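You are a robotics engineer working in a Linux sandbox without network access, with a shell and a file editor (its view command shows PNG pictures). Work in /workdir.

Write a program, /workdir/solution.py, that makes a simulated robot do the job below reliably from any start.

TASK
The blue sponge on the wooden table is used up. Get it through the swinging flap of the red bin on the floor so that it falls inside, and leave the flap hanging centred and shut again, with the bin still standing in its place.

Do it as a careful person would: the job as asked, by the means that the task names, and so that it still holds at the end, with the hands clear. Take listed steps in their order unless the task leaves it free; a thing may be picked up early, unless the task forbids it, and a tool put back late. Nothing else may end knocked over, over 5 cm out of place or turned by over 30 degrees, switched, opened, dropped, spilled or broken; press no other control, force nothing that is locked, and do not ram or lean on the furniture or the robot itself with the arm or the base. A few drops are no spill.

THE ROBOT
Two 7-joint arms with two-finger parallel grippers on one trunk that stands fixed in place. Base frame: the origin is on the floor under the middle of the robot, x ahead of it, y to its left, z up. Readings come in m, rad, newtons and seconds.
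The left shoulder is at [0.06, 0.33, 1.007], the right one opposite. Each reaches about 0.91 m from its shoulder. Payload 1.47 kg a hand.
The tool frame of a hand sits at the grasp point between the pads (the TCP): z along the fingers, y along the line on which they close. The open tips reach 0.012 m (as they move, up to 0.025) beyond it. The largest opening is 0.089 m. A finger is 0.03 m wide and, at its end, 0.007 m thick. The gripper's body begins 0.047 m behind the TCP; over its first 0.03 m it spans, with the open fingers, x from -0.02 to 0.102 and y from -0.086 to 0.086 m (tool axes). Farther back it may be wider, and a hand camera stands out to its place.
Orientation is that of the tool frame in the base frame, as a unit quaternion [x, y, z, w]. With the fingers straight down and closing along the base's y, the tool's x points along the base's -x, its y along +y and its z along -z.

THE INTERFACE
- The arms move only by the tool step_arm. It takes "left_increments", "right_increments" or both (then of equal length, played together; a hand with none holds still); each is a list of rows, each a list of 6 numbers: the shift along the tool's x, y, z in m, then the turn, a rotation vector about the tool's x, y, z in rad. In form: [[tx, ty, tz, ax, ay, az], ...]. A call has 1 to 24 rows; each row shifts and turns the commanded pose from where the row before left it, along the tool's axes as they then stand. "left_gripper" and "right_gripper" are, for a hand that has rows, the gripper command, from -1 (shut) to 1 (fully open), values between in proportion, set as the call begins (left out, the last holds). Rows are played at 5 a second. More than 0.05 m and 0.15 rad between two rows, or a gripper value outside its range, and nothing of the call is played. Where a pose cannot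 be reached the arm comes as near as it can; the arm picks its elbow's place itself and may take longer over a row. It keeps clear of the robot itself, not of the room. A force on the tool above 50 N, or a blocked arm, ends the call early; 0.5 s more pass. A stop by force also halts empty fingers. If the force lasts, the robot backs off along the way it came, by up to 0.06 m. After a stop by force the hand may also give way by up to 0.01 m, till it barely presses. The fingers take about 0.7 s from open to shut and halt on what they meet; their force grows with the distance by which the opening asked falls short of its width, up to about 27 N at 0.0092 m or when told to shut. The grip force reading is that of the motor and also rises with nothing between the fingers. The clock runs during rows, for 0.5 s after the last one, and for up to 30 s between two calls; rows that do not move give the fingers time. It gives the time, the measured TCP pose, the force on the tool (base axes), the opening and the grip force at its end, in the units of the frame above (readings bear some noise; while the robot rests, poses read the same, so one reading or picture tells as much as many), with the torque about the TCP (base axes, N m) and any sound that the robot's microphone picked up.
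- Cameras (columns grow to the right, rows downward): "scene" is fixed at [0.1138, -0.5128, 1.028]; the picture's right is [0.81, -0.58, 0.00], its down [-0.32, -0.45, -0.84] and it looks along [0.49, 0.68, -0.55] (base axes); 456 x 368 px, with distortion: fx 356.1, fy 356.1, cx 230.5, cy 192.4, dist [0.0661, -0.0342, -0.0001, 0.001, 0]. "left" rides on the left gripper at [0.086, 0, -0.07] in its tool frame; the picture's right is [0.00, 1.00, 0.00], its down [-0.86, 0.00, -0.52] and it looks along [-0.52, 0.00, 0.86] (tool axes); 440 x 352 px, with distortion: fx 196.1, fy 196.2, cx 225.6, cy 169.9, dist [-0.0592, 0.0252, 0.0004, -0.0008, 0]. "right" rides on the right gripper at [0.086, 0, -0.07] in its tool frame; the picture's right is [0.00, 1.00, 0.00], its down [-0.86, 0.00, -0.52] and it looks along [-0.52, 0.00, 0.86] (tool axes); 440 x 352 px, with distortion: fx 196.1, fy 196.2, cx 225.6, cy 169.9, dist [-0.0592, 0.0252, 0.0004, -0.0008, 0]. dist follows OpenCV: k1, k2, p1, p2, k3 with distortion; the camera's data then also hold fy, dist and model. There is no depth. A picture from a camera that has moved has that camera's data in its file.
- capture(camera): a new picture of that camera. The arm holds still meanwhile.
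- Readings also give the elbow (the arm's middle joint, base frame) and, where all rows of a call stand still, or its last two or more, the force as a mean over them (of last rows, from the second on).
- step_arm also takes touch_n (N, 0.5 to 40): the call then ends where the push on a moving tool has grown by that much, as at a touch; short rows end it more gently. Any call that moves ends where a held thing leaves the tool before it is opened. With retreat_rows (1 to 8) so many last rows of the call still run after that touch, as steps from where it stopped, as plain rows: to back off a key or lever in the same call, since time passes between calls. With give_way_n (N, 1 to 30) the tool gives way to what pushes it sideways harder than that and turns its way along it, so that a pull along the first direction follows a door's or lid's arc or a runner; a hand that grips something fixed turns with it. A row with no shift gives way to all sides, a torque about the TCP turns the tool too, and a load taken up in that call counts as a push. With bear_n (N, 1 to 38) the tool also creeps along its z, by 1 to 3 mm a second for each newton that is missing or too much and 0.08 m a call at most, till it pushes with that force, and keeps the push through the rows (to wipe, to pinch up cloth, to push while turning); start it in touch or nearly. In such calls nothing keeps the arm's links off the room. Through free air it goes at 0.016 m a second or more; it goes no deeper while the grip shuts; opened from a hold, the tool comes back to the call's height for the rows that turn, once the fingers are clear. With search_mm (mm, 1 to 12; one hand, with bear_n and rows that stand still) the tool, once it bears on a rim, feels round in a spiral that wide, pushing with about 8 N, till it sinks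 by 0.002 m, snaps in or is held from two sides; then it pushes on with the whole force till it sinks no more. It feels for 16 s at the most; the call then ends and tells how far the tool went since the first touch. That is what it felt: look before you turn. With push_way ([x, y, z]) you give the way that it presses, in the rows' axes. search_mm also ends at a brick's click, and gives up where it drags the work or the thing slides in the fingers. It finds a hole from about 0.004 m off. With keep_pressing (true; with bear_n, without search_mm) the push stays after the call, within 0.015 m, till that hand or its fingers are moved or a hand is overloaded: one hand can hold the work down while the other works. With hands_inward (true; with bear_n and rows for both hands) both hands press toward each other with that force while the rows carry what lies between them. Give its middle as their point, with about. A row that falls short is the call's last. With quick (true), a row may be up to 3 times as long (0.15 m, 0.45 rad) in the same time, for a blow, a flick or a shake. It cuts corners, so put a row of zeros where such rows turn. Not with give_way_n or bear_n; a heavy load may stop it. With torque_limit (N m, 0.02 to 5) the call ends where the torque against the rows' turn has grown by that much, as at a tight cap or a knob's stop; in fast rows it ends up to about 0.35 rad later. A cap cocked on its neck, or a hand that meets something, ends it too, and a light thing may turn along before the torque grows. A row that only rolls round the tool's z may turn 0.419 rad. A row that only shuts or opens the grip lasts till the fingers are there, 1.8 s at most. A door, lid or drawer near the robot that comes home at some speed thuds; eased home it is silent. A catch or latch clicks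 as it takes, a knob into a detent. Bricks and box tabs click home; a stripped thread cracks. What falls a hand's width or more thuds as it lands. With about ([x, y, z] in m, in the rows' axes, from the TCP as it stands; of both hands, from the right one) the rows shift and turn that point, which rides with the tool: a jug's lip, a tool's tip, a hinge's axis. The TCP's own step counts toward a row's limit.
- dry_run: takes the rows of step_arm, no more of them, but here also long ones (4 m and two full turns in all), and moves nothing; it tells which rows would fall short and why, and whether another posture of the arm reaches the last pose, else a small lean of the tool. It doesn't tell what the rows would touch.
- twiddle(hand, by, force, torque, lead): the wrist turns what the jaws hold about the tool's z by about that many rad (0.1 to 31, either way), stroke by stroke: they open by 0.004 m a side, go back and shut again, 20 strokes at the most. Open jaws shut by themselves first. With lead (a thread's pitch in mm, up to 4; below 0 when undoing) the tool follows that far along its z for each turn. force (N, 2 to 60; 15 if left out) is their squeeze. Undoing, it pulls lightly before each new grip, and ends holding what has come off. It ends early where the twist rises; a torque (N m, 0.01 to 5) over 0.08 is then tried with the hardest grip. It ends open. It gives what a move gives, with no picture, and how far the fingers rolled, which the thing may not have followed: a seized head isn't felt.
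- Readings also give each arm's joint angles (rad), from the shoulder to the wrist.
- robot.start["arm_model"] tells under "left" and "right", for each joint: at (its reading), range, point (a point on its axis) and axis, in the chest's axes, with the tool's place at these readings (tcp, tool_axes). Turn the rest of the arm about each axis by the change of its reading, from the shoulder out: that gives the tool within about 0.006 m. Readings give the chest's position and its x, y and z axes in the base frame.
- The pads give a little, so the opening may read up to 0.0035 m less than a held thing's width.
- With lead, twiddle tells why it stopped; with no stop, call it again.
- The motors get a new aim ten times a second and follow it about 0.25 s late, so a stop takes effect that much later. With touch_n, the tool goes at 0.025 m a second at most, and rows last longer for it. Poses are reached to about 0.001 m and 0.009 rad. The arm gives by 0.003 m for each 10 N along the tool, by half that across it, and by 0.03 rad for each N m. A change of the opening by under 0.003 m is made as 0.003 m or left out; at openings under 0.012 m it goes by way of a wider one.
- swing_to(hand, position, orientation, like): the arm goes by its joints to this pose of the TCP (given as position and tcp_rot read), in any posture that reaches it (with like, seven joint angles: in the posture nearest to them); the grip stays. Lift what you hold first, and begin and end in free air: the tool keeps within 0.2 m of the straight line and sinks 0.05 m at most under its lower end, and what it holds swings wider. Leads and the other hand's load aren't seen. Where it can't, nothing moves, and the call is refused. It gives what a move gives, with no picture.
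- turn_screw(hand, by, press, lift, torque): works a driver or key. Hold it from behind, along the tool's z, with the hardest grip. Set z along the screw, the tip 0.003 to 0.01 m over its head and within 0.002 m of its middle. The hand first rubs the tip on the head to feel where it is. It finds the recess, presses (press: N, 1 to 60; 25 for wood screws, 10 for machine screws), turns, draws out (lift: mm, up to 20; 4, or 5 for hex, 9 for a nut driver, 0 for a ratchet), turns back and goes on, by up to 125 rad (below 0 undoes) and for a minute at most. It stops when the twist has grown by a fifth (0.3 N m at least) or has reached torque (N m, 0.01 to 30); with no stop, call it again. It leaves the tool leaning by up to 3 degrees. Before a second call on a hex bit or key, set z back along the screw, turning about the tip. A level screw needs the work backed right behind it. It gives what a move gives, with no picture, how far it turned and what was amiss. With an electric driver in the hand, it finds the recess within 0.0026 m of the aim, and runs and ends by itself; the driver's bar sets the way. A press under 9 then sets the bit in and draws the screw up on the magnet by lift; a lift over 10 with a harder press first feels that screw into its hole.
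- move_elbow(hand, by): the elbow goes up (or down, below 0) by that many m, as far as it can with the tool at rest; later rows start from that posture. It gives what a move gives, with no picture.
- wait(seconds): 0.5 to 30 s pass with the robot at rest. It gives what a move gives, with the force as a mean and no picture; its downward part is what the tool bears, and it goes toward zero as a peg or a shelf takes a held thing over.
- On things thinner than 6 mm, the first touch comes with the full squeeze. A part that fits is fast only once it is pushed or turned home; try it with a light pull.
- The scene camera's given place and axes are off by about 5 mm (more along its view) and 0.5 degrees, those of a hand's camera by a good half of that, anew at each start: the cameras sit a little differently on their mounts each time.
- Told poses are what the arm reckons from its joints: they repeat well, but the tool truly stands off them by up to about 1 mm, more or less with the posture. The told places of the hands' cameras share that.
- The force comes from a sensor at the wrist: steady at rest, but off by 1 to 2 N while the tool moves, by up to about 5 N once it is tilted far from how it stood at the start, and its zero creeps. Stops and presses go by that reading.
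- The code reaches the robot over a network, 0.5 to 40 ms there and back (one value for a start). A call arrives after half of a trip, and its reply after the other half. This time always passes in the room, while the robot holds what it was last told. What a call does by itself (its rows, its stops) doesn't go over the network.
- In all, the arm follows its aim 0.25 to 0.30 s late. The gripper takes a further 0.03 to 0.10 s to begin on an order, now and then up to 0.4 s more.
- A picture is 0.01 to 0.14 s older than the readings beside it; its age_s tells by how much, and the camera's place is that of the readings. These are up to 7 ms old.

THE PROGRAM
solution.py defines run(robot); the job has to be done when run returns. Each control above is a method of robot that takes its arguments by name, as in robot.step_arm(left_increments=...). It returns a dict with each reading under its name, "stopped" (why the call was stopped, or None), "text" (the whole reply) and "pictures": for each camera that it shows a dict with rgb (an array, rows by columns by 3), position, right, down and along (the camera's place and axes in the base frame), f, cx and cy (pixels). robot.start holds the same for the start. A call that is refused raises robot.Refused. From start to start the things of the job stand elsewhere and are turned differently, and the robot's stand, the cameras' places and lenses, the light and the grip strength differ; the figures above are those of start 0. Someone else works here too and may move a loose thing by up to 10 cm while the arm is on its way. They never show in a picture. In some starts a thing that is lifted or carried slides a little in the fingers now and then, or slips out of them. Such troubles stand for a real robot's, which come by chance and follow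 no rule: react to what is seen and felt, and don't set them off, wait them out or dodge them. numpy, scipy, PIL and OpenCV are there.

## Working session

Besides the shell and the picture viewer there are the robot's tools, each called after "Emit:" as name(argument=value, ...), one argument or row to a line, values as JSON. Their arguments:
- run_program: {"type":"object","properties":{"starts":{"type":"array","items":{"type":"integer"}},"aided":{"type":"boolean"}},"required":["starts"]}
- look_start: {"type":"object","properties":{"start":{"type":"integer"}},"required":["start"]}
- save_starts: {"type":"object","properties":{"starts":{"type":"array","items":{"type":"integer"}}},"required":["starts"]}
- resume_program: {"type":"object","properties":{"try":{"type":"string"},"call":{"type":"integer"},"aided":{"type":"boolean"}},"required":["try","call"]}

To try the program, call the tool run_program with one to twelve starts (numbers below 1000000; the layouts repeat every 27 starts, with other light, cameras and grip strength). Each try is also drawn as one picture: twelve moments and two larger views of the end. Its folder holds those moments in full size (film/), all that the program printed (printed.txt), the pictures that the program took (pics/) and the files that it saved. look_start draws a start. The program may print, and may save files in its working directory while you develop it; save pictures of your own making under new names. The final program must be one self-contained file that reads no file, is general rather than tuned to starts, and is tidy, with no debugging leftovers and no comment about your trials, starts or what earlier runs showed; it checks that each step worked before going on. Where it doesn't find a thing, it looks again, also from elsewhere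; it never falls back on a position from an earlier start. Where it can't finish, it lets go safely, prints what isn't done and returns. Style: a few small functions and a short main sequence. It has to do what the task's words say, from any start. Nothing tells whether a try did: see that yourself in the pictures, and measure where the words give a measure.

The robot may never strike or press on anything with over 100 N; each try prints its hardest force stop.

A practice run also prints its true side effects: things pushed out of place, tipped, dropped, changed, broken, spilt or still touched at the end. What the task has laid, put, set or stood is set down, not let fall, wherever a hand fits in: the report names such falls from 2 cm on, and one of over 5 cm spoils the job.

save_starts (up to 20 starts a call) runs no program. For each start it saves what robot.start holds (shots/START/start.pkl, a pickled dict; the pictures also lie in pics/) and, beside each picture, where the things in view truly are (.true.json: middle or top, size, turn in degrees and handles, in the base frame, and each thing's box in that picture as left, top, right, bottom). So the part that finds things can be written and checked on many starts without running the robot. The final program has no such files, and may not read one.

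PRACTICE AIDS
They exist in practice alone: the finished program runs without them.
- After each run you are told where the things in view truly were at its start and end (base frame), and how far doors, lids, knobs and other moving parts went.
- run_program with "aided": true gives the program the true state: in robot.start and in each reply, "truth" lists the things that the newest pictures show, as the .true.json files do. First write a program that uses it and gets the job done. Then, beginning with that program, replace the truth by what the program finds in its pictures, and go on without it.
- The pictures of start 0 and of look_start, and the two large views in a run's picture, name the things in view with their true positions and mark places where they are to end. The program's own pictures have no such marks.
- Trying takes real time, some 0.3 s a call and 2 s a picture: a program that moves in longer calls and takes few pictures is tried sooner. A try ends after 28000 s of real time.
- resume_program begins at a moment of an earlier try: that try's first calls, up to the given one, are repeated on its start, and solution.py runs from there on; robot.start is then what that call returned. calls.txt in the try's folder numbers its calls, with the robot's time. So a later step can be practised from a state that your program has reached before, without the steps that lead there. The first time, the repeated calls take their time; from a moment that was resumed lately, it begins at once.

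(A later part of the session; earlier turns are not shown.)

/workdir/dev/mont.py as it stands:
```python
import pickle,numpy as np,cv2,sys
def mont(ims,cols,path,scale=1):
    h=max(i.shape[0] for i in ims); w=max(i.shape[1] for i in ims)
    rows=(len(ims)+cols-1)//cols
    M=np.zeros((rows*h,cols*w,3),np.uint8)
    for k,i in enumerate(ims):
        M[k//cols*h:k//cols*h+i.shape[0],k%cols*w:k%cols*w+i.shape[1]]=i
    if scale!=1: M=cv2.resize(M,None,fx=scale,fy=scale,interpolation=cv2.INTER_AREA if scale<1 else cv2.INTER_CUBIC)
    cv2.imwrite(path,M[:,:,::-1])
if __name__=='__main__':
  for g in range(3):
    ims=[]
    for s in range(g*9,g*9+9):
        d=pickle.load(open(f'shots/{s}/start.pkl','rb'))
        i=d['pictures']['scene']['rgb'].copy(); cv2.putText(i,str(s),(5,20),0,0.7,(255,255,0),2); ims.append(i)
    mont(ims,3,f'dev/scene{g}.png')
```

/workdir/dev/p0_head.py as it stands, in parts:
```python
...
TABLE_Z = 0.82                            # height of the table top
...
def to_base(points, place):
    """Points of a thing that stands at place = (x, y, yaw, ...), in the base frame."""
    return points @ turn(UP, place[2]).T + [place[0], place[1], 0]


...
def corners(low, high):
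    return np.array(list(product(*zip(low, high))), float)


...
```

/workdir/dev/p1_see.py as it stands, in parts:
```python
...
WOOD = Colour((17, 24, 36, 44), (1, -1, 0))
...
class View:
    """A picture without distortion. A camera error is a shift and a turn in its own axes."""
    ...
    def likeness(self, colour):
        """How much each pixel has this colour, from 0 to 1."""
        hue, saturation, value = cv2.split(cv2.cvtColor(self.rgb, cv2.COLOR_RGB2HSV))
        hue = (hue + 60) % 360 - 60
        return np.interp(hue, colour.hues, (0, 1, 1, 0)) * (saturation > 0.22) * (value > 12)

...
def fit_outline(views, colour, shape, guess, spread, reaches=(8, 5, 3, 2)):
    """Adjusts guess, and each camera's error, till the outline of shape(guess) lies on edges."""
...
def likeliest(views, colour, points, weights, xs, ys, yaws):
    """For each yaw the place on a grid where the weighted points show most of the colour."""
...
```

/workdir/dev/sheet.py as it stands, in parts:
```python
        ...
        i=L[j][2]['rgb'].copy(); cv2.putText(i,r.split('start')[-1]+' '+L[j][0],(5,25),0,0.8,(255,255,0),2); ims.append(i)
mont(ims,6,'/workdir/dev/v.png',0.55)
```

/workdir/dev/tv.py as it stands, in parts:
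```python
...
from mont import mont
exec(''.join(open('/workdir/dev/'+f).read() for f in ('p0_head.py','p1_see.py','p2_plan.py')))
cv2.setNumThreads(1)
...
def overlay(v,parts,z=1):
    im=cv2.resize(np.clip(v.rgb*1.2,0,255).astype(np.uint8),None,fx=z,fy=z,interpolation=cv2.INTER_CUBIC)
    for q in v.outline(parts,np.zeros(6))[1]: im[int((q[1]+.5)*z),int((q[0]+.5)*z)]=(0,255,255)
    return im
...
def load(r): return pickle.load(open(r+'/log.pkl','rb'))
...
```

Emit:
run_program(
  starts=[56,79,72],
  aided=true,
)

```text
start 56: the program ran to its end; ended at 234 s after 147 calls; force stops 0; side effects: sponge on the floor; picture: runs/028_start56/film.png
truly, at the start (base frame, m): sponge middle [0.6, 0.32, 0.838]; oily rag bin middle [0.729, -0.013, 0.249], turned -63.0 degrees; drum pump crank middle [0.629, -0.4, 0.789], turned to 0.0 degrees (shut 0.0, open 360.0)
truly, at the end (base frame, m): sponge middle [0.512, -0.083, 0.018]; oily rag bin middle [0.729, -0.013, 0.249], turned -63.0 degrees; abrasive pad middle [0.47, 0.7, 0.831]; blunt centre punch middle [0.625, 0.55, 0.826], turned -88.0 degrees
truly, parts that move: drum pump crank turns from 0 (shut) to 360 (open) degrees: 0 at the start, 0 to 0 on the way, 0 at the end; oily rag bin flap turns from 0 (shut) to -62 (open) degrees: 0 at the start, -0.7 to 58.9 on the way, -0.7 at the end
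layout 2
[4] table (388 197 0.0) 0.76
[4] bin (730 -13 117.0 -4.3) 0.68
[4] sponge (601 321 89.8) 0.035 [0.94 0.26 0.29]
[5] bin (736 -10 117.7 0.4) 0.88 true flap 0.0
[5]   push left -4.4 aim -58.0
[6] bin (737 -10 117.7 -58.7) 0.85 true flap 58.9
[7] sponge (601 323 90.3) 0.035 [0.83 0.38 0.63]
[9]   picked left -4.3 opening 0.0296
FAULT slip at [ 0.475 -0.091  0.684]
[9]   NOT DELIVERED
[12] sponge None None [0.11 0.2  0.17]
[15] sponge None None [0.23 0.22 0.21]
[18] sponge None None [0.24 0.22 0.15]
The sponge is not delivered: the sponge is not to be seen on the table.
[19] bin (737 -10 117.7 -58.6) 0.81 true flap 58.9
[19]   push left -4.6 aim -3.0
[20] bin (736 -10 117.6 -5.0) 0.84 true flap 5.4
[20]   push left -4.6 aim 2.0
[21] bin (736 -11 117.7 1.0) 0.89 true flap -0.7
[24] STRAY [0.034 0.232 0.02 ]
The sponge is not known to be in the bin: it lies outside.
clock 234.4

start 79: the program ran to its end; ended at 80 s after 46 calls; force stops 0; side effects: none; picture: runs/028_start79/film.png
truly, at the start (base frame, m): sponge middle [0.764, 0.509, 0.838]; oily rag bin middle [0.762, 0.001, 0.249], turned 7.0 degrees; oily rag bin flap middle [0.762, -0.002, 0.456], turned to 0.0 degrees (shut 0.0, open -62.0)
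truly, at the end (base frame, m): sponge middle [0.764, 0.509, 0.838]; oily rag bin middle [0.762, 0.001, 0.249], turned 7.0 degrees; abrasive pad middle [0.403, 0.686, 0.831]
truly, parts that move: oily rag bin flap turns from 0 (shut) to -62 (open) degrees: 0 at the start, 0 to 0 on the way, 0 at the end
layout 25
[4] table (303 674 -45.2) 0.74
[4] bin (763 -1 6.4 0.7) 0.85 true flap 0.0
[4] sponge (764 509 -44.8) 0.035 [0.83 0.57 0.36]
[5] bin (760 -3 6.7 1.1) 0.83 true flap 0.0
The sponge is not delivered: neither arm can work there.
[6] bin (760 -3 6.8 1.4) 0.83 true flap 0.0
clock 79.6

start 72: the program ran to its end; ended at 243 s after 147 calls; force stops 0; side effects: sponge on the floor; picture: runs/028_start72/film.png
truly, at the start (base frame, m): sponge middle [0.6, 0.37, 0.838]; oily rag bin middle [0.62, 0.03, 0.249], turned -178.0 degrees; drum pump crank middle [0.629, -0.35, 0.789], turned to 0.0 degrees (shut 0.0, open 360.0); oily rag bin flap middle [0.62, 0.032, 0.456], turned to 0.0 degrees (shut 0.0, open -62.0)
truly, at the end (base frame, m): sponge middle [0.414, -0.064, 0.018]; oily rag bin middle [0.62, 0.03, 0.249], turned -178.0 degrees; abrasive pad middle [0.47, 0.75, 0.831]; blunt centre punch middle [0.625, 0.6, 0.826], turned -88.0 degrees
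truly, parts that move: drum pump crank turns from 0 (shut) to 360 (open) degrees: 0 at the start, 0 to 0 on the way, 0 at the end; oily rag bin flap turns from 0 (shut) to -62 (open) degrees: 0 at the start, -59.8 to 0 on the way, -0.9 at the end
layout 18
[4] table (384 245 -0.0) 0.70
[4] bin (621 32 1.5 -1.7) 0.73 true flap 0.0
[4] sponge (598 371 90.2) 0.035 [0.91 0.43 0.29]
[5] bin (620 31 1.4 0.3) 0.79 true flap 0.0
[5]   push right -4.0 aim 58.0
[6] bin (619 30 1.0 60.7) 0.80 true flap -59.8
[7] sponge (598 370 89.9) 0.035 [0.88 0.31 0.65]
[9]   picked left -4.3 opening 0.0290
FAULT slip at [ 0.42 -0.15  0.64]
[9]   NOT DELIVERED
[12] sponge None None [0.22 0.31 0.25]
[15] sponge None None [0.27 0.22 0.19]
[18] sponge None None [0.35 0.29 0.26]
The sponge is not delivered: the sponge is not to be seen on the table.
[19] bin (622 33 1.7 60.2) 0.84 true flap -59.8
[19]   push left -3.4 aim 3.0
[20] bin (622 34 1.8 4.1) 0.82 true flap -4.4
[20]   push left -3.4 aim -1.1
[21] bin (622 34 1.6 0.0) 0.83 true flap -0.9
[24] STRAY [-0.208 -0.089  0.02 ]
The sponge is not known to be in the bin: it lies outside.
clock 243.4
```

```bash
cd /workdir/dev; cat > /tmp/r.py <<'E'
import sys;sys.path.insert(0,'/workdir/dev')
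from tv import *
L=load('/workdir/runs/028_start79')
vs=[View(l[2]) for l in L[:5]]
top = corners((0, 0, TABLE_Z - 0.04), (0.56, 0.9, TABLE_Z))
points = np.array([(*spot, TABLE_Z) for inset in (0.02, -0.03) for along in np.linspace(0.02, 0.4, 8) for spot in ((along, inset), (inset, along))])
G = likeliest(vs, WOOD, points, np.repeat([1, -1], 16), np.arange(0, 1, 0.02), np.arange(-0.3, 0.7, 0.02), np.radians(np.arange(-72, 73, 6)))
for g in G[:10]:
    f=fit_outline(vs,WOOD,lambda place:[to_base(top,place)],g,(.03,.03,.1),(24,16,10,6,4,3,2));print(g[:2]*1e3,np.degrees(g[2]),'->',f.support,f.share,f.values[:2]*1e3,np.degrees(f.values[2]))
t=L[5][5];t2=np.array([.692,.276,np.radians(45.2)])
f=fit_outline(vs,WOOD,lambda place:[to_base(top,place)],t2,(.03,.03,.1),(10,6,4,3,2));print(f)
ims=[overlay(v,[to_base(top,k)]) for k in (t,t2) for v in vs]+[np.repeat((v.likeness(WOOD)*255).astype(np.uint8)[...,None],3,2) for v in vs]
mont(ims,5,'/workdir/dev/v.png',.75)
E
python /tmp/r.py
```

```text
[660. 280.] 42.0 -> 217.44736737833728 0.8329592337704345 [691.5 275.5] 45.176744368803156
[680. 260.] 48.00000000000001 -> 217.40983621263013 0.8328672456191915 [691.7 275.4] 45.18580151873828
[640. 280.] 36.0 -> 207.4122898081391 0.8096125056711034 [694.1 276.4] 45.09730712351085
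[720. 280.] 54.0 -> 216.14310030707333 0.8297625007526307 [692.1 275.5] 45.2047472169077
[460. 520.] -54.0 -> -29.4896478241765 0.25726137996496157 [462.8 512.5] -45.2260565661767
[440. 520.] -48.00000000000001 -> 2.551352744351931 0.30380798917067453 [434.  540.1] -45.31768763884263
[360. 580.] -42.0 -> 227.8807019210154 0.6908759895729252 [303.4 671.7] -45.12917540237551
[600. 260.] 29.999999999999996 -> 203.99524194440107 0.7915547998660267 [696.3 277.8] 44.9984013699854
[360. 540.] -36.0 -> 229.41469394134884 0.6928333800365563 [303.3 671.4] -45.113836685394794
[440. 540.] -59.99999999999999 -> -187.71150620712868 0.05170435686887738 [462.5 522.2] -53.70555258395062
Fit(support=np.float64(217.40445380787025), share=np.float64(0.8328540534506623), values=array([0.7, 0.3, 0.8]))
```

View /workdir/dev/v.png

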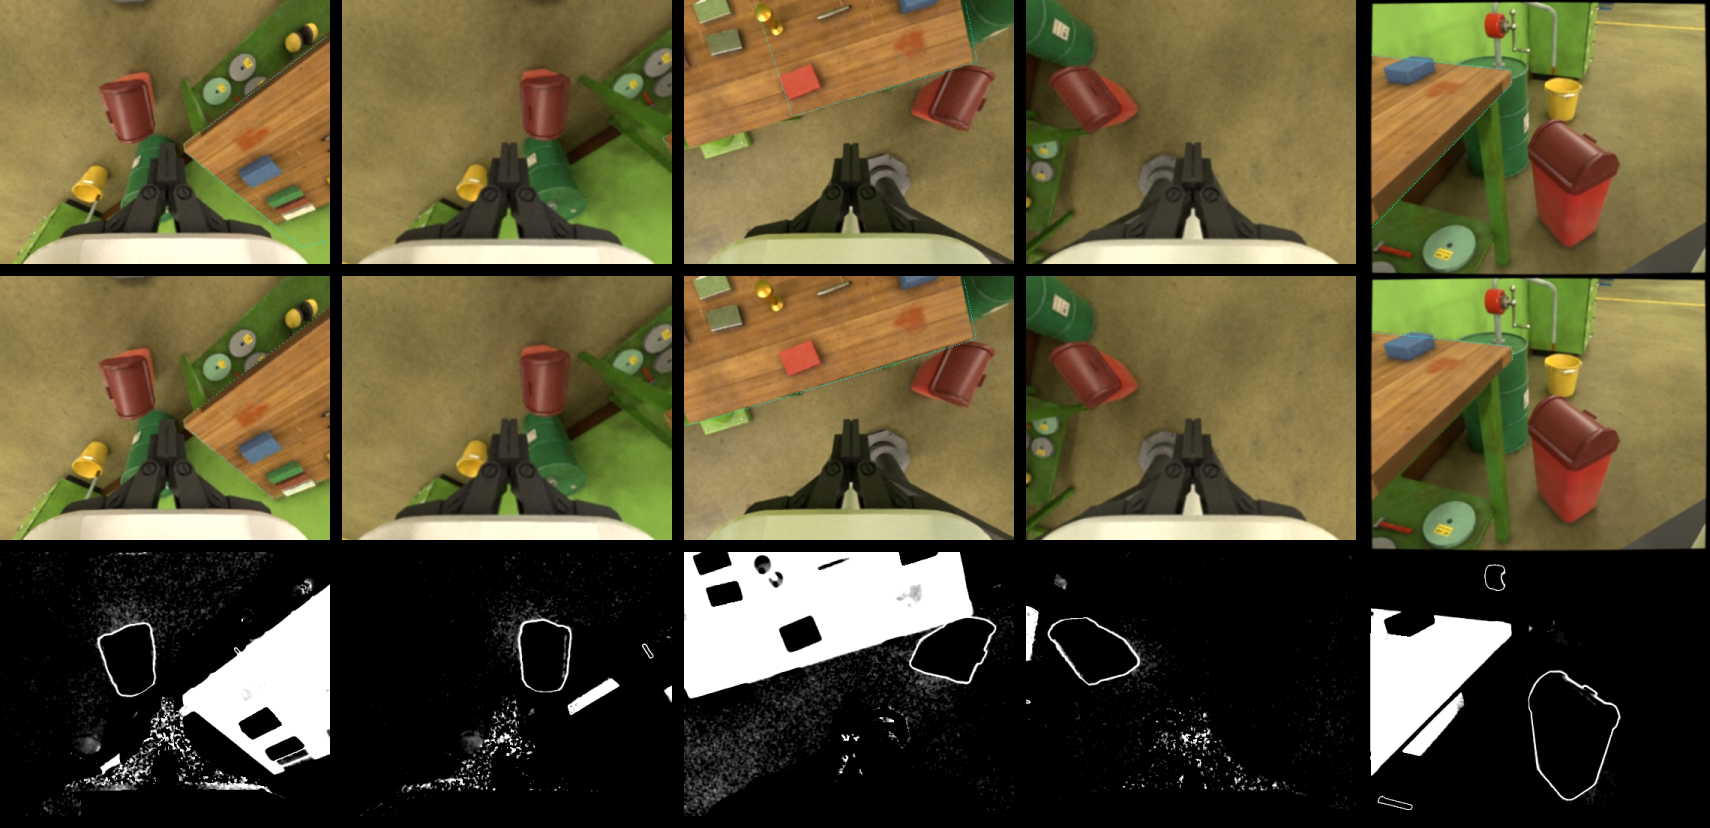

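```bash
cd /workdir/dev; ls; wc -l p*.py; cat p0_head.py p1_see.py
```

```text
aided_steps.py
base.py
binP.pkl
build.sh
e1.py
e2.py
e3.py
e4.py
e5.py
e6.py
final.py
fit.py
fsel.py
geo.py
keys.py
kin.py
ls.py
mont.py
p0_head.py
p1_see.py
p2_plan.py
p3_move.py
p4_job.py
p8_faults.py
p9_debug.py
res.py
scene0.png
scene1.png
scene2.png
sheet.py
showlog.py
t1.py
t10.py
t11.py
t12.py
t13.py
t14.py
t15.py
t16.py
t17.py
t2.py
t3.py
t4.py
t5.py
t6.py
t7.py
t8.py
t9.py
tp.py
tv.py
v.png
v1.png
   86 p0_head.py
  204 p1_see.py
  363 p2_plan.py
   92 p3_move.py
  228 p4_job.py
   62 p8_faults.py
   52 p9_debug.py
 1087 total
"""Put the used blue sponge into the red swing-top bin and centre its flap again.

The flap has a friction hinge, so an empty hand pushes it open, the sponge is let
go in the gap, and the flap's raised half is pushed back until it hangs centred.
"""
from collections import namedtuple
from contextlib import contextmanager
from itertools import product

import cv2
import numpy as np
from scipy.interpolate import interp1d
from scipy.ndimage import map_coordinates
from scipy.spatial import cKDTree
from scipy.spatial.transform import Rotation

HANDS = ("left", "right")
UP = np.array([0.0, 0.0, 1.0])
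RANDOM = np.random.default_rng(0)
OPEN = 0.089                              # widest opening of the fingers
TIP_REACH = 0.025                         # shut fingertips beyond the TCP
TABLE_Z = 0.82                            # height of the table top
SPONGE = np.array([0.097, 0.062, 0.035])  # length, width, thickness
PIVOT_Z = 0.484                           # height of the flap's hinge
FLAP_STOP = np.radians(62)                # the flap swings so far either way
FLAP_WIDE = np.radians(58)                # and is opened so far


class GiveUp(Exception):
    """A step could not be done."""


# ---------------------------------------------------------------- shapes

def unit(v):
    return v / np.linalg.norm(v, axis=-1, keepdims=True)


def other_hand(hand):
    return HANDS[1 - HANDS.index(hand)]


def apply(matrices, vectors):
    return (matrices @ vectors[..., None])[..., 0]


def turn(axis, angle):
    """Rotation matrices about a unit axis."""
    cross, angle = np.cross(np.eye(3), axis), np.asarray(angle)[..., None, None]
    return np.eye(3) + np.sin(angle) * cross + (1 - np.cos(angle)) * (cross @ cross)


def to_base(points, place):
    """Points of a thing that stands at place = (x, y, yaw, ...), in the base frame."""
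    return points @ turn(UP, place[2]).T + [place[0], place[1], 0]


def to_local(points, place):
    return (points - [place[0], place[1], 0]) @ turn(UP, place[2])


def same_place(a, b, slack):
    """Whether two places agree within slack (m); half a turn makes no difference."""
    return np.linalg.norm(a[:2] - b[:2]) < slack and abs(np.sin(a[2] - b[2])) < 0.09


def corners(low, high):
    return np.array(list(product(*zip(low, high))), float)


def dome(v):
    """Height of the shut flap over its pivot, at v to the side of it."""
    s = (v / 0.109) ** 2
    return 0.0038 - 0.0806 * s * (0.525 + 0.958 * s - 0.483 * s * s)


def swung(points, angle):
    """Points of the flap (along, across, over the pivot) in the bin's frame."""
    return points @ turn([1, 0, 0], angle).T + PIVOT_Z * UP


Sponge = namedtuple("Sponge", "place size")


def sponge_shape(place, size):
    return to_base(corners((-0.5, -0.5, 0), (0.5, 0.5, 1)) * size + TABLE_Z * UP, place)


# ---------------------------------------------------------------- seeing

# hues: the range of a thing's hue, with soft ends; mix: the channel that shows its edges.
Colour = namedtuple("Colour", "hues mix")
RED = Colour((-30, -15, 16, 27), (1, -1, 0))
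WOOD = Colour((17, 24, 36, 44), (1, -1, 0))
BLUE = Colour((160, 185, 240, 260), (-1, 0, 1))
Fit = namedtuple("Fit", "support share values")


class View:
    """A picture without distortion. A camera error is a shift and a turn in its own axes."""

    def __init__(self, picture):
        self.lens = np.array([[picture["f"], 0, picture["cx"]],
                              [0, picture.get("fy", picture["f"]), picture["cy"]], [0, 0, 1]])
        rgb = cv2.undistort(picture["rgb"], self.lens, np.array(picture.get("dist", [0.0] * 5)))
        self.rgb = cv2.GaussianBlur(rgb.astype(np.float32), (0, 0), 0.8)
        self.eye = np.array(picture["position"])
        self.axes = np.array([picture["right"], picture["down"], picture["along"]])

    def project(self, points, error=np.zeros(6)):
        seen = ((points - self.eye) @ self.axes.T - error[:3]) @ cv2.Rodrigues(error[3:])[0] @ self.lens.T
        return seen[..., :2] / np.maximum(seen[..., 2:], 1e-3)

    def likeness(self, colour):
        """How much each pixel has this colour, from 0 to 1."""
        hue, saturation, value = cv2.split(cv2.cvtColor(self.rgb, cv2.COLOR_RGB2HSV))
        hue = (hue + 60) % 360 - 60
        return np.interp(hue, colour.hues, (0, 1, 1, 0)) * (saturation > 0.22) * (value > 12)

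    def outline(self, parts, error):
        """Spots on the outline of convex parts, as blends of their vertices, and its normals there."""
        vertices = np.vstack(parts)
        pixels, depth = self.project(vertices, error), (vertices - self.eye) @ self.axes[2]
        firsts = np.cumsum([0] + [len(part) for part in parts])
        hulls = [a + cv2.convexHull(pixels[a:b].astype(np.float32), returnPoints=False)[:, 0]
                 for a, b in zip(firsts, firsts[1:])]
        a, b = np.concatenate(hulls), np.concatenate([np.roll(hull, -1) for hull in hulls])
        normals = (pixels[b] - pixels[a]) @ [[0, -1], [1, 0]]
        counts = np.clip(np.linalg.norm(normals, axis=1) / 2.5, 1, 200).astype(int)
        side = np.repeat(np.arange(len(a)), counts)
        t = np.concatenate([(np.arange(n) + 0.5) / n for n in counts])
        t = (t * depth[a[side]] / (t * depth[a[side]] + (1 - t) * depth[b[side]]))[:, None]
        blends = (1 - t) * np.eye(len(vertices))[a[side]] + t * np.eye(len(vertices))[b[side]]
        spots, normals = self.project(blends @ vertices, error), unit(normals + 1e-9)
        beyond = (spots + 0.3 * normals[side]) @ normals.T - (pixels[a] * normals).sum(1)
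        starts = np.cumsum([0] + [len(hull) for hull in hulls[:-1]])
        shown = (np.maximum.reduceat(beyond, starts, axis=1) > 0).all(1)
        shown &= ((spots > 4) & (spots < np.array(self.rgb.shape[1::-1]) - 5)).all(1)
        shown &= (depth[a[side]] > 0.02) & (depth[b[side]] > 0.02)
        return blends[shown], spots[shown], normals[side][shown]

    def edges(self, colour, parts, error, reach):
        """For spots on the outline: where the colour really ends, and whether it does within reach."""
        blends, spots, normals = self.outline(parts, error)
        steps = np.arange(-reach - 1, reach + 1.1, 0.5)
        x, y = np.moveaxis(spots[:, None] + steps[:, None] * normals[:, None], -1, 0)
        profile = map_coordinates(self.rgb @ colour.mix, [y, x], order=1, mode="nearest")
        fall = profile[:, :-4] - profile[:, 4:]
        peak = fall[:, 1:-1].argmax(1)
        before, top, after = (fall[np.arange(len(fall)), peak + i] for i in range(3))
        offset = steps[peak + 3] + 0.25 * (before - after) / np.minimum(before - 2 * top + after, -1e-6)
        found = (top > 4) & (top >= np.maximum(before, after))
        return blends, spots + (found * offset)[:, None] * normals, normals, found


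def fit_outline(views, colour, shape, guess, spread, reaches=(8, 5, 3, 2)):
    """Adjusts guess, and each camera's error, till the outline of shape(guess) lies on edges."""
    n = len(guess)
    start = np.r_[guess, np.zeros(6 * len(views))]
    spread = np.r_[spread, np.tile(np.repeat([0.003, 0.005], 3), len(views))]

    def unpack(change):
        values = start + change * spread
        return shape(values[:n]), values[n:].reshape(-1, 6)

    def misses(change):
        parts, errors = unpack(change)
        return np.concatenate([((view.project(blends @ np.vstack(parts), error) - pixels) * normals).sum(1)
                               for view, error, (blends, pixels, normals, _) in zip(views, errors, edges)])

    change, identity = np.zeros(len(start)), np.eye(len(start))
    for reach in reaches:
        parts, errors = unpack(change)
        edges = [view.edges(colour, parts, error, reach) for view, error in zip(views, errors)]
        found, miss = np.concatenate([edge[3] for edge in edges]), misses(change)
        J = np.array([misses(change + 1e-3 * step) - miss for step in identity]) * 1e3
        for _ in range(4):
            weighted = J * found / (1 + (4 * miss / reach) ** 2)
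            step = -np.linalg.solve(weighted @ J.T + 2 * identity, weighted @ miss + 2 * change)
            change, miss = change + step, miss + step @ J
    agreeing = (found * np.exp(-miss ** 2)).sum()
    return Fit(agreeing - 0.3 * len(miss), agreeing / max(len(miss), 60), (start + change * spread)[:n])


def best_fit(views, colour, shape, guesses, spread, reaches=(10, 6, 4, 3, 2)):
    """The best supported fit from these guesses and from shaken copies of the best so far."""
    fits = [fit_outline(views, colour, shape, guess, spread, reaches) for guess in guesses]
    for _ in range(8):
        guess = max(fits, key=lambda fit: fit.support).values + RANDOM.normal(0, spread) / 2
        fits.append(fit_outline(views, colour, shape, guess, spread, reaches[1:]))
    return max(fits, key=lambda fit: fit.support)


def likeliest(views, colour, points, weights, xs, ys, yaws):
    """For each yaw the place on a grid where the weighted points show most of the colour."""
    grid, places = np.array(list(product(xs, ys, [0]))), []
    maps = [np.pad(view.likeness(colour), 1) for view in views]
    for yaw in yaws:
        score = 0
        for view, likeness in zip(views, maps):
            pixels = view.project(grid[:, None] + points @ turn(UP, yaw).T) + 1.5
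            x, y = np.clip(pixels, 0, np.array(likeness.shape[::-1]) - 1).astype(int).T
            score = score + weights @ likeness[y, x]
        places.append((score.max(), *grid[score.argmax(), :2], yaw))
    return np.array(sorted(places, reverse=True))[:, 1:]


def rounded(half_length, half_width, radius, z):
    t = np.linspace(0, np.pi / 2, 4)
    quarter = np.c_[half_length + radius * (np.cos(t) - 1), half_width + radius * (np.sin(t) - 1), z + 0 * t]
    return np.vstack([quarter * [i, j, 1] for i in (1, -1) for j in (1, -1)])


def bin_parts():
    """Body, skirt and the two end arches in the bin's frame; the flap from its pivot."""
    s = np.linspace(-1, 1, 21)
    height = 0.494 - 0.099 * s ** 2 * (0.3 + 1.3 * s ** 2 - 0.6 * s ** 4)
    arch = np.vstack([np.c_[u + 0 * s, 0.118 * s, height] for u in (0.138, 0.155)])
    flap = np.vstack([np.c_[u + 0 * s, 0.109 * s, dome(0.109 * s)] for u in (-0.13, 0.13)])
    return [np.r_[rounded(0.129, 0.099, 0.038, 0), rounded(0.152, 0.124, 0.044, 0.39)],
            np.r_[rounded(0.16, 0.13, 0.044, 0.364), rounded(0.16, 0.13, 0.044, 0.393)],
            arch, arch * [-1, 1, 1]], flap


BIN_FRAME, FLAP = bin_parts()


def bin_shape(place):
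    return [to_base(part, place) for part in (*BIN_FRAME, swung(FLAP, place[3]))]


def see_table(views):
    """Place (x, y, yaw) of the table's near corner, or None."""
    points = np.array([(*spot, TABLE_Z) for inset in (0.02, -0.03) for along in np.linspace(0.02, 0.4, 8)
                       for spot in ((along, inset), (inset, along))])
    guesses = likeliest(views, WOOD, points, np.repeat([1, -1], 16), np.arange(0, 1, 0.02),
                        np.arange(-0.3, 0.7, 0.02), np.radians(np.arange(-72, 73, 6)))
    top = corners((0, 0, TABLE_Z - 0.04), (0.56, 0.9, TABLE_Z))
    fit = best_fit(views, WOOD, lambda place: [to_base(top, place)], guesses[:8], (0.03, 0.03, 0.1),
                   (24, 16, 10, 6, 4, 3, 2))
    return fit.values if fit.share > 0.35 else None


def see_bin(views, known=None):
    """Place (x, y, yaw, flap angle) of the bin, or None. The flap shows only from close by."""
    points = np.vstack([part[::4] for part in bin_shape(np.zeros(4))]) * [0.9, 0.9, 0.98]
    yaws = np.radians(np.arange(0, 180, 20)) if known is None else known[2] + np.array([-0.3, 0, 0.3])
    places = likeliest(views, RED, points, np.ones(len(points)), np.arange(0.15, 1, 0.012),
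                       np.arange(-0.6, 0.6, 0.012), yaws)
    if known is None:
        guesses = np.c_[places, 0 * yaws]
    else:
        angles = np.radians(np.arange(-56, 57, 14))
        guesses = [known, (*places[0], known[3]), *((*known[:3], angle) for angle in angles)]
    fit = best_fit(views, RED, bin_shape, guesses, (0.03, 0.03, 0.2, 0.2))
    return fit.values if fit.share > 0.33 else None


def see_sponge(views, table):
    """The sponge on the table, on whichever face it lies, or None."""
    top = to_base(corners((0, 0, 0), (0.56, 0.6, 0)), table)
    xs, ys = (np.arange(c.min(), c.max(), 0.008) for c in top.T[:2])
    fits = []
    for size in (SPONGE, SPONGE[[0, 2, 1]], SPONGE[[1, 2, 0]]):
        box = sponge_shape(np.zeros(3), size)
        points = np.vstack([box.mean(0) + share * (box - box.mean(0)) for share in (0.45, 0.9)])
        guesses = likeliest(views, BLUE, points, np.ones(16), xs, ys, np.radians(np.arange(0, 180, 30)))
        fits.append((best_fit(views, BLUE, lambda place: [sponge_shape(place, size)], guesses[:3],
                              (0.02, 0.02, 0.5), (36, 24, 12, 6, 3)), size))
    fit, size = max(fits, key=lambda pair: pair[0].support)
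    return Sponge(fit.values, size) if fit.share > 0.5 else None


def sponge_in_place(view, sponge):
    fit = fit_outline([view], BLUE, lambda place: [sponge_shape(place, sponge.size)], sponge.place,
                      (0.005, 0.005, 0.05), (24, 12, 6, 3))
    return fit.share > 0.5 and same_place(fit.values, sponge.place, 0.008)


def bin_in_place(view, place):
    fit = fit_outline([view], RED, bin_shape, place, (0.005, 0.005, 0.02, 0.03), (10, 6, 4, 3))
    return fit.share > 0.3 and same_place(fit.values, place, 0.008)


def see_stray(view, place, half_size, height, share):
    """Middle of the blue on a level patch round the bin, if it has this share of the sponge's area."""
    grid = np.array(list(product(*(np.arange(-half, half, 0.005) for half in half_size), [height])))
    x, y = view.project(to_base(grid, place)).T
    blue = map_coordinates(view.likeness(BLUE), [y, x], order=0) > 0.5
    return grid[blue].mean(0) if blue.sum() * 0.005 ** 2 > share * SPONGE[0] * SPONGE[1] else None
```

```bash
cd /workdir/dev; cat /tmp/r.py; echo ------; cat /tmp/s.py; echo ------; cat tv.py; echo; cat build.sh; cat p9_debug.py
```

```text
import sys;sys.path.insert(0,'/workdir/dev')
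from tv import *
L=load('/workdir/runs/028_start79')
vs=[View(l[2]) for l in L[:5]]
top = corners((0, 0, TABLE_Z - 0.04), (0.56, 0.9, TABLE_Z))
points = np.array([(*spot, TABLE_Z) for inset in (0.02, -0.03) for along in np.linspace(0.02, 0.4, 8) for spot in ((along, inset), (inset, along))])
G = likeliest(vs, WOOD, points, np.repeat([1, -1], 16), np.arange(0, 1, 0.02), np.arange(-0.3, 0.7, 0.02), np.radians(np.arange(-72, 73, 6)))
for g in G[:10]:
    f=fit_outline(vs,WOOD,lambda place:[to_base(top,place)],g,(.03,.03,.1),(24,16,10,6,4,3,2));print(g[:2]*1e3,np.degrees(g[2]),'->',f.support,f.share,f.values[:2]*1e3,np.degrees(f.values[2]))
t=L[5][5];t2=np.array([.692,.276,np.radians(45.2)])
f=fit_outline(vs,WOOD,lambda place:[to_base(top,place)],t2,(.03,.03,.1),(10,6,4,3,2));print(f)
ims=[overlay(v,[to_base(top,k)]) for k in (t,t2) for v in vs]+[np.repeat((v.likeness(WOOD)*255).astype(np.uint8)[...,None],3,2) for v in vs]
mont(ims,5,'/workdir/dev/v.png',.75)
------
import sys;sys.path.insert(0,'/workdir/dev')
from tv import *
from kin import load as kl
def tt(s):
    d,T=kl(s%27);sp=T['sponge'];c=np.array(sp['corners']);e=c[1]-c[0];y=np.arctan2(e[1],e[0]);y=np.round(y/(np.pi/4))*np.pi/4
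    b=T['oily rag bin']
    return np.r_[to_base(np.array([-.215,-.122,0]),[*sp['centre'][:2],y])[:2],y],np.array([*b['centre'][:2],np.radians(b['yaw'])]),np.array([*sp['centre'][:2],y+np.pi/2])
def one(r):
    L=load(r);vs=[View(l[2]) for l in L[:5]];s=int(r.split('start')[-1]);t,b,sp=tt(s)
    g=see_table(vs)
    return s,np.r_[to_local(np.r_[g[:2],0],t)[:2]*1e3,np.degrees(g[2]-t[2]),err(see_bin(vs)[:3],b),err(see_sponge(vs,g).place,sp)]
runs=[r for r in sorted(glob.glob('/workdir/runs/0*')) if r.split('/')[-1][:3] in ('014','015','016','017','018','022','023','025') and os.path.exists(r+'/log.pkl')]
R=pmap(one,runs)
A=np.array([r[1] for r in R]);print(len(A));print(A.mean(0));print(A.min(0));print(A.max(0))
for s,a in R:
    if np.abs(a).max()>10: print(s,s%27,a)
------
import time,sys,os,glob,pickle
os.environ['OMP_NUM_THREADS']='1';os.environ['OPENBLAS_NUM_THREADS']='1'
from mont import mont
exec(''.join(open('/workdir/dev/'+f).read() for f in ('p0_head.py','p1_see.py','p2_plan.py')))
cv2.setNumThreads(1)
np.set_printoptions(precision=1,suppress=True,linewidth=200)
def T(l): return {x['name']:x for x in l[3]}
def tbin(l):
    t=T(l);b=t['oily rag bin'];f=t.get('oily rag bin flap')
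    return np.array([*b['centre'][:2],np.arctan2(f['axis'][1],f['axis'][0]) if f else np.radians(b['yaw']),np.radians(f['now']) if f else 0])
def tsp(l):
    sp=T(l)['sponge'];c=np.array(sp['corners']);e=c[1]-c[0];f=c[3]-c[0]
    if np.linalg.norm(f)>np.linalg.norm(e): e=f
    return np.array([*sp['centre'][:2],np.arctan2(e[1],e[0])])
def ttab(L):
    sp=tsp(L[0]);y=np.round((sp[2]%np.pi-np.pi/2)/(np.pi/4))*np.pi/4
    return np.r_[to_base(np.array([-.21,-.13,0]),[*sp[:2],y])[:2],y]
def err(a,b):
    d=np.array(a)-b;k=np.round(d[2]/np.pi);d[2]-=k*np.pi
    if len(d)>3: d[3]=a[3]*(-1)**k-b[3]
    return np.r_[d[:2]*1e3,np.degrees(d[2:])]
def overlay(v,parts,z=1):
    im=cv2.resize(np.clip(v.rgb*1.2,0,255).astype(np.uint8),None,fx=z,fy=z,interpolation=cv2.INTER_CUBIC)
    for q in v.outline(parts,np.zeros(6))[1]: im[int((q[1]+.5)*z),int((q[0]+.5)*z)]=(0,255,255)
    return im
RUNS=[r for r in sorted(glob.glob('/workdir/runs/0*')) if r.split('/')[-1][:3] in ('009','010','011','013') and '009_start1' not in r]
def load(r): return pickle.load(open(r+'/log.pkl','rb'))
def pmap(f,xs):
    from multiprocessing import Pool
    with Pool(2) as P:
        out=[]
        for o in P.imap(f,xs):
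            if isinstance(o,str): print(o,flush=True)
            out.append(o)
    return out

#!/bin/sh
cd /workdir/dev
python - <<'P'
open('final.py','w').write('\n\n\n'.join(open(f).read().strip('\n') for f in 'p0_head.py p1_see.py p2_plan.py p3_move.py p4_job.py'.split())+'\n')
P
cat final.py $@ > ../solution.py
python -m pyflakes final.py 2>/dev/null || python -m py_compile ../solution.py


# DEBUG
import pickle,sys
np.set_printoptions(precision=3,suppress=True,linewidth=200)
LOG=[];TR={};SH=[0]
def _note(r):
    t=r.get('truth');t=t['things'] if isinstance(t,dict) else t
    for x in t or []: TR[x['name']]=x
_call=Body.call
def _c(self,control,**a):
    try: ok=_call(self,control,**a)
    except self.robot.Refused as e: print('   REFUSED',control,e);raise
    _note(self.now)
    if not ok or (self.now.get('heard') and 'touch_n' not in a): print('    %s %s t=%.0f stopped:'%(sys._getframe(2).f_code.co_name,control,self.now['clock']),self.now['stopped'],'heard:',self.now.get('heard'))
    if control=='swing_to':
        arm=self.room.arms[a['hand']];db=np.linalg.norm(arm.balls(arm.posture)[0]-arm.balls(np.array(a['like']))[0],axis=1).max()
        if db>.02: print('    posture off %.3f'%db,np.array(a['like']),arm.posture-a['like'])
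    return ok
Body.call=_c
def _view(self,cam):
    self.call("wait",seconds=0.5);r=self.robot.capture(camera=cam);_note(r)
    LOG.append((sys._getframe(1).f_code.co_name,cam,r['pictures'][cam],list(TR.values()),{k:v for k,v in self.now.items() if k!='pictures'},self.room.table,self.room.bin))
    return View(r['pictures'][cam])
Body.view=_view
_fo=fit_outline;_bf=best_fit
def fit_outline(*a): f=_fo(*a);SH[0]=f.share;return f
def best_fit(*a): f=_bf(*a);SH.append(f.share);return f
def _fmt(p): return 'None' if p is None else '(%s)'%' '.join(['%.0f'%(1e3*x) for x in p[:2]]+['%.1f'%np.degrees(x) for x in p[2:]])
def _wrap(name,show):
    f=globals()[name]
    def g(*a,**k):
        del SH[1:];r=f(*a,**k);s=show(r,*a)
        if s: print('[%d]'%(len(LOG)-1),s)
        return r
    globals()[name]=g
def _tf():
    f=TR.get('oily rag bin flap');return ' true flap %.1f'%f['now'] if f else ''
_wrap('see_table',lambda r,*a:'table %s %.2f'%(_fmt(r),SH[-1]))
_wrap('see_bin',lambda r,*a:'bin %s %.2f%s'%(_fmt(r),SH[-1],_tf()))
_wrap('see_sponge',lambda r,*a:'sponge %s %s %s'%(_fmt(r and r.place),r and r.size[2],np.round(SH[1:],2)))
_wrap('sponge_in_place',lambda r,*a:(not r or SH[0]<.65) and 'sponge_in_place %s %.2f'%(r,SH[0]))
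_wrap('bin_in_place',lambda r,*a:(not r or SH[0]<.45) and 'bin_in_place %s %.2f'%(r,SH[0]))
_wrap('see_stray',lambda r,*a:r is not None and 'STRAY %s'%r)
_wrap('stroke',lambda r,b,p,s,e,aim:'  push %s %.1f aim %.1f'%(p.hand,p.score,np.degrees(aim)))
_wrap('pick_up',lambda r,b,s:'  picked %s %.1f opening %.4f'%(r[0].hand,r[0].score,b.state(r[0].hand)['opening']))
_wrap('plan_poke',lambda r,room,h,a:'  poke %s %.1f tip z %.3f'%(h,r.score,(lambda p,R:(p+TIP_REACH*R[:,2])[2])(*room.arms[h].tool(r.path[-1]))))
_wrap('let_fall',lambda r,*a:not r and '  NOT DELIVERED')
_run=run
def run(robot):
    try: _run(robot)
    finally: pickle.dump(LOG,open('log.pkl','wb'));print('clock',LOG[-1][4]['clock'])
```

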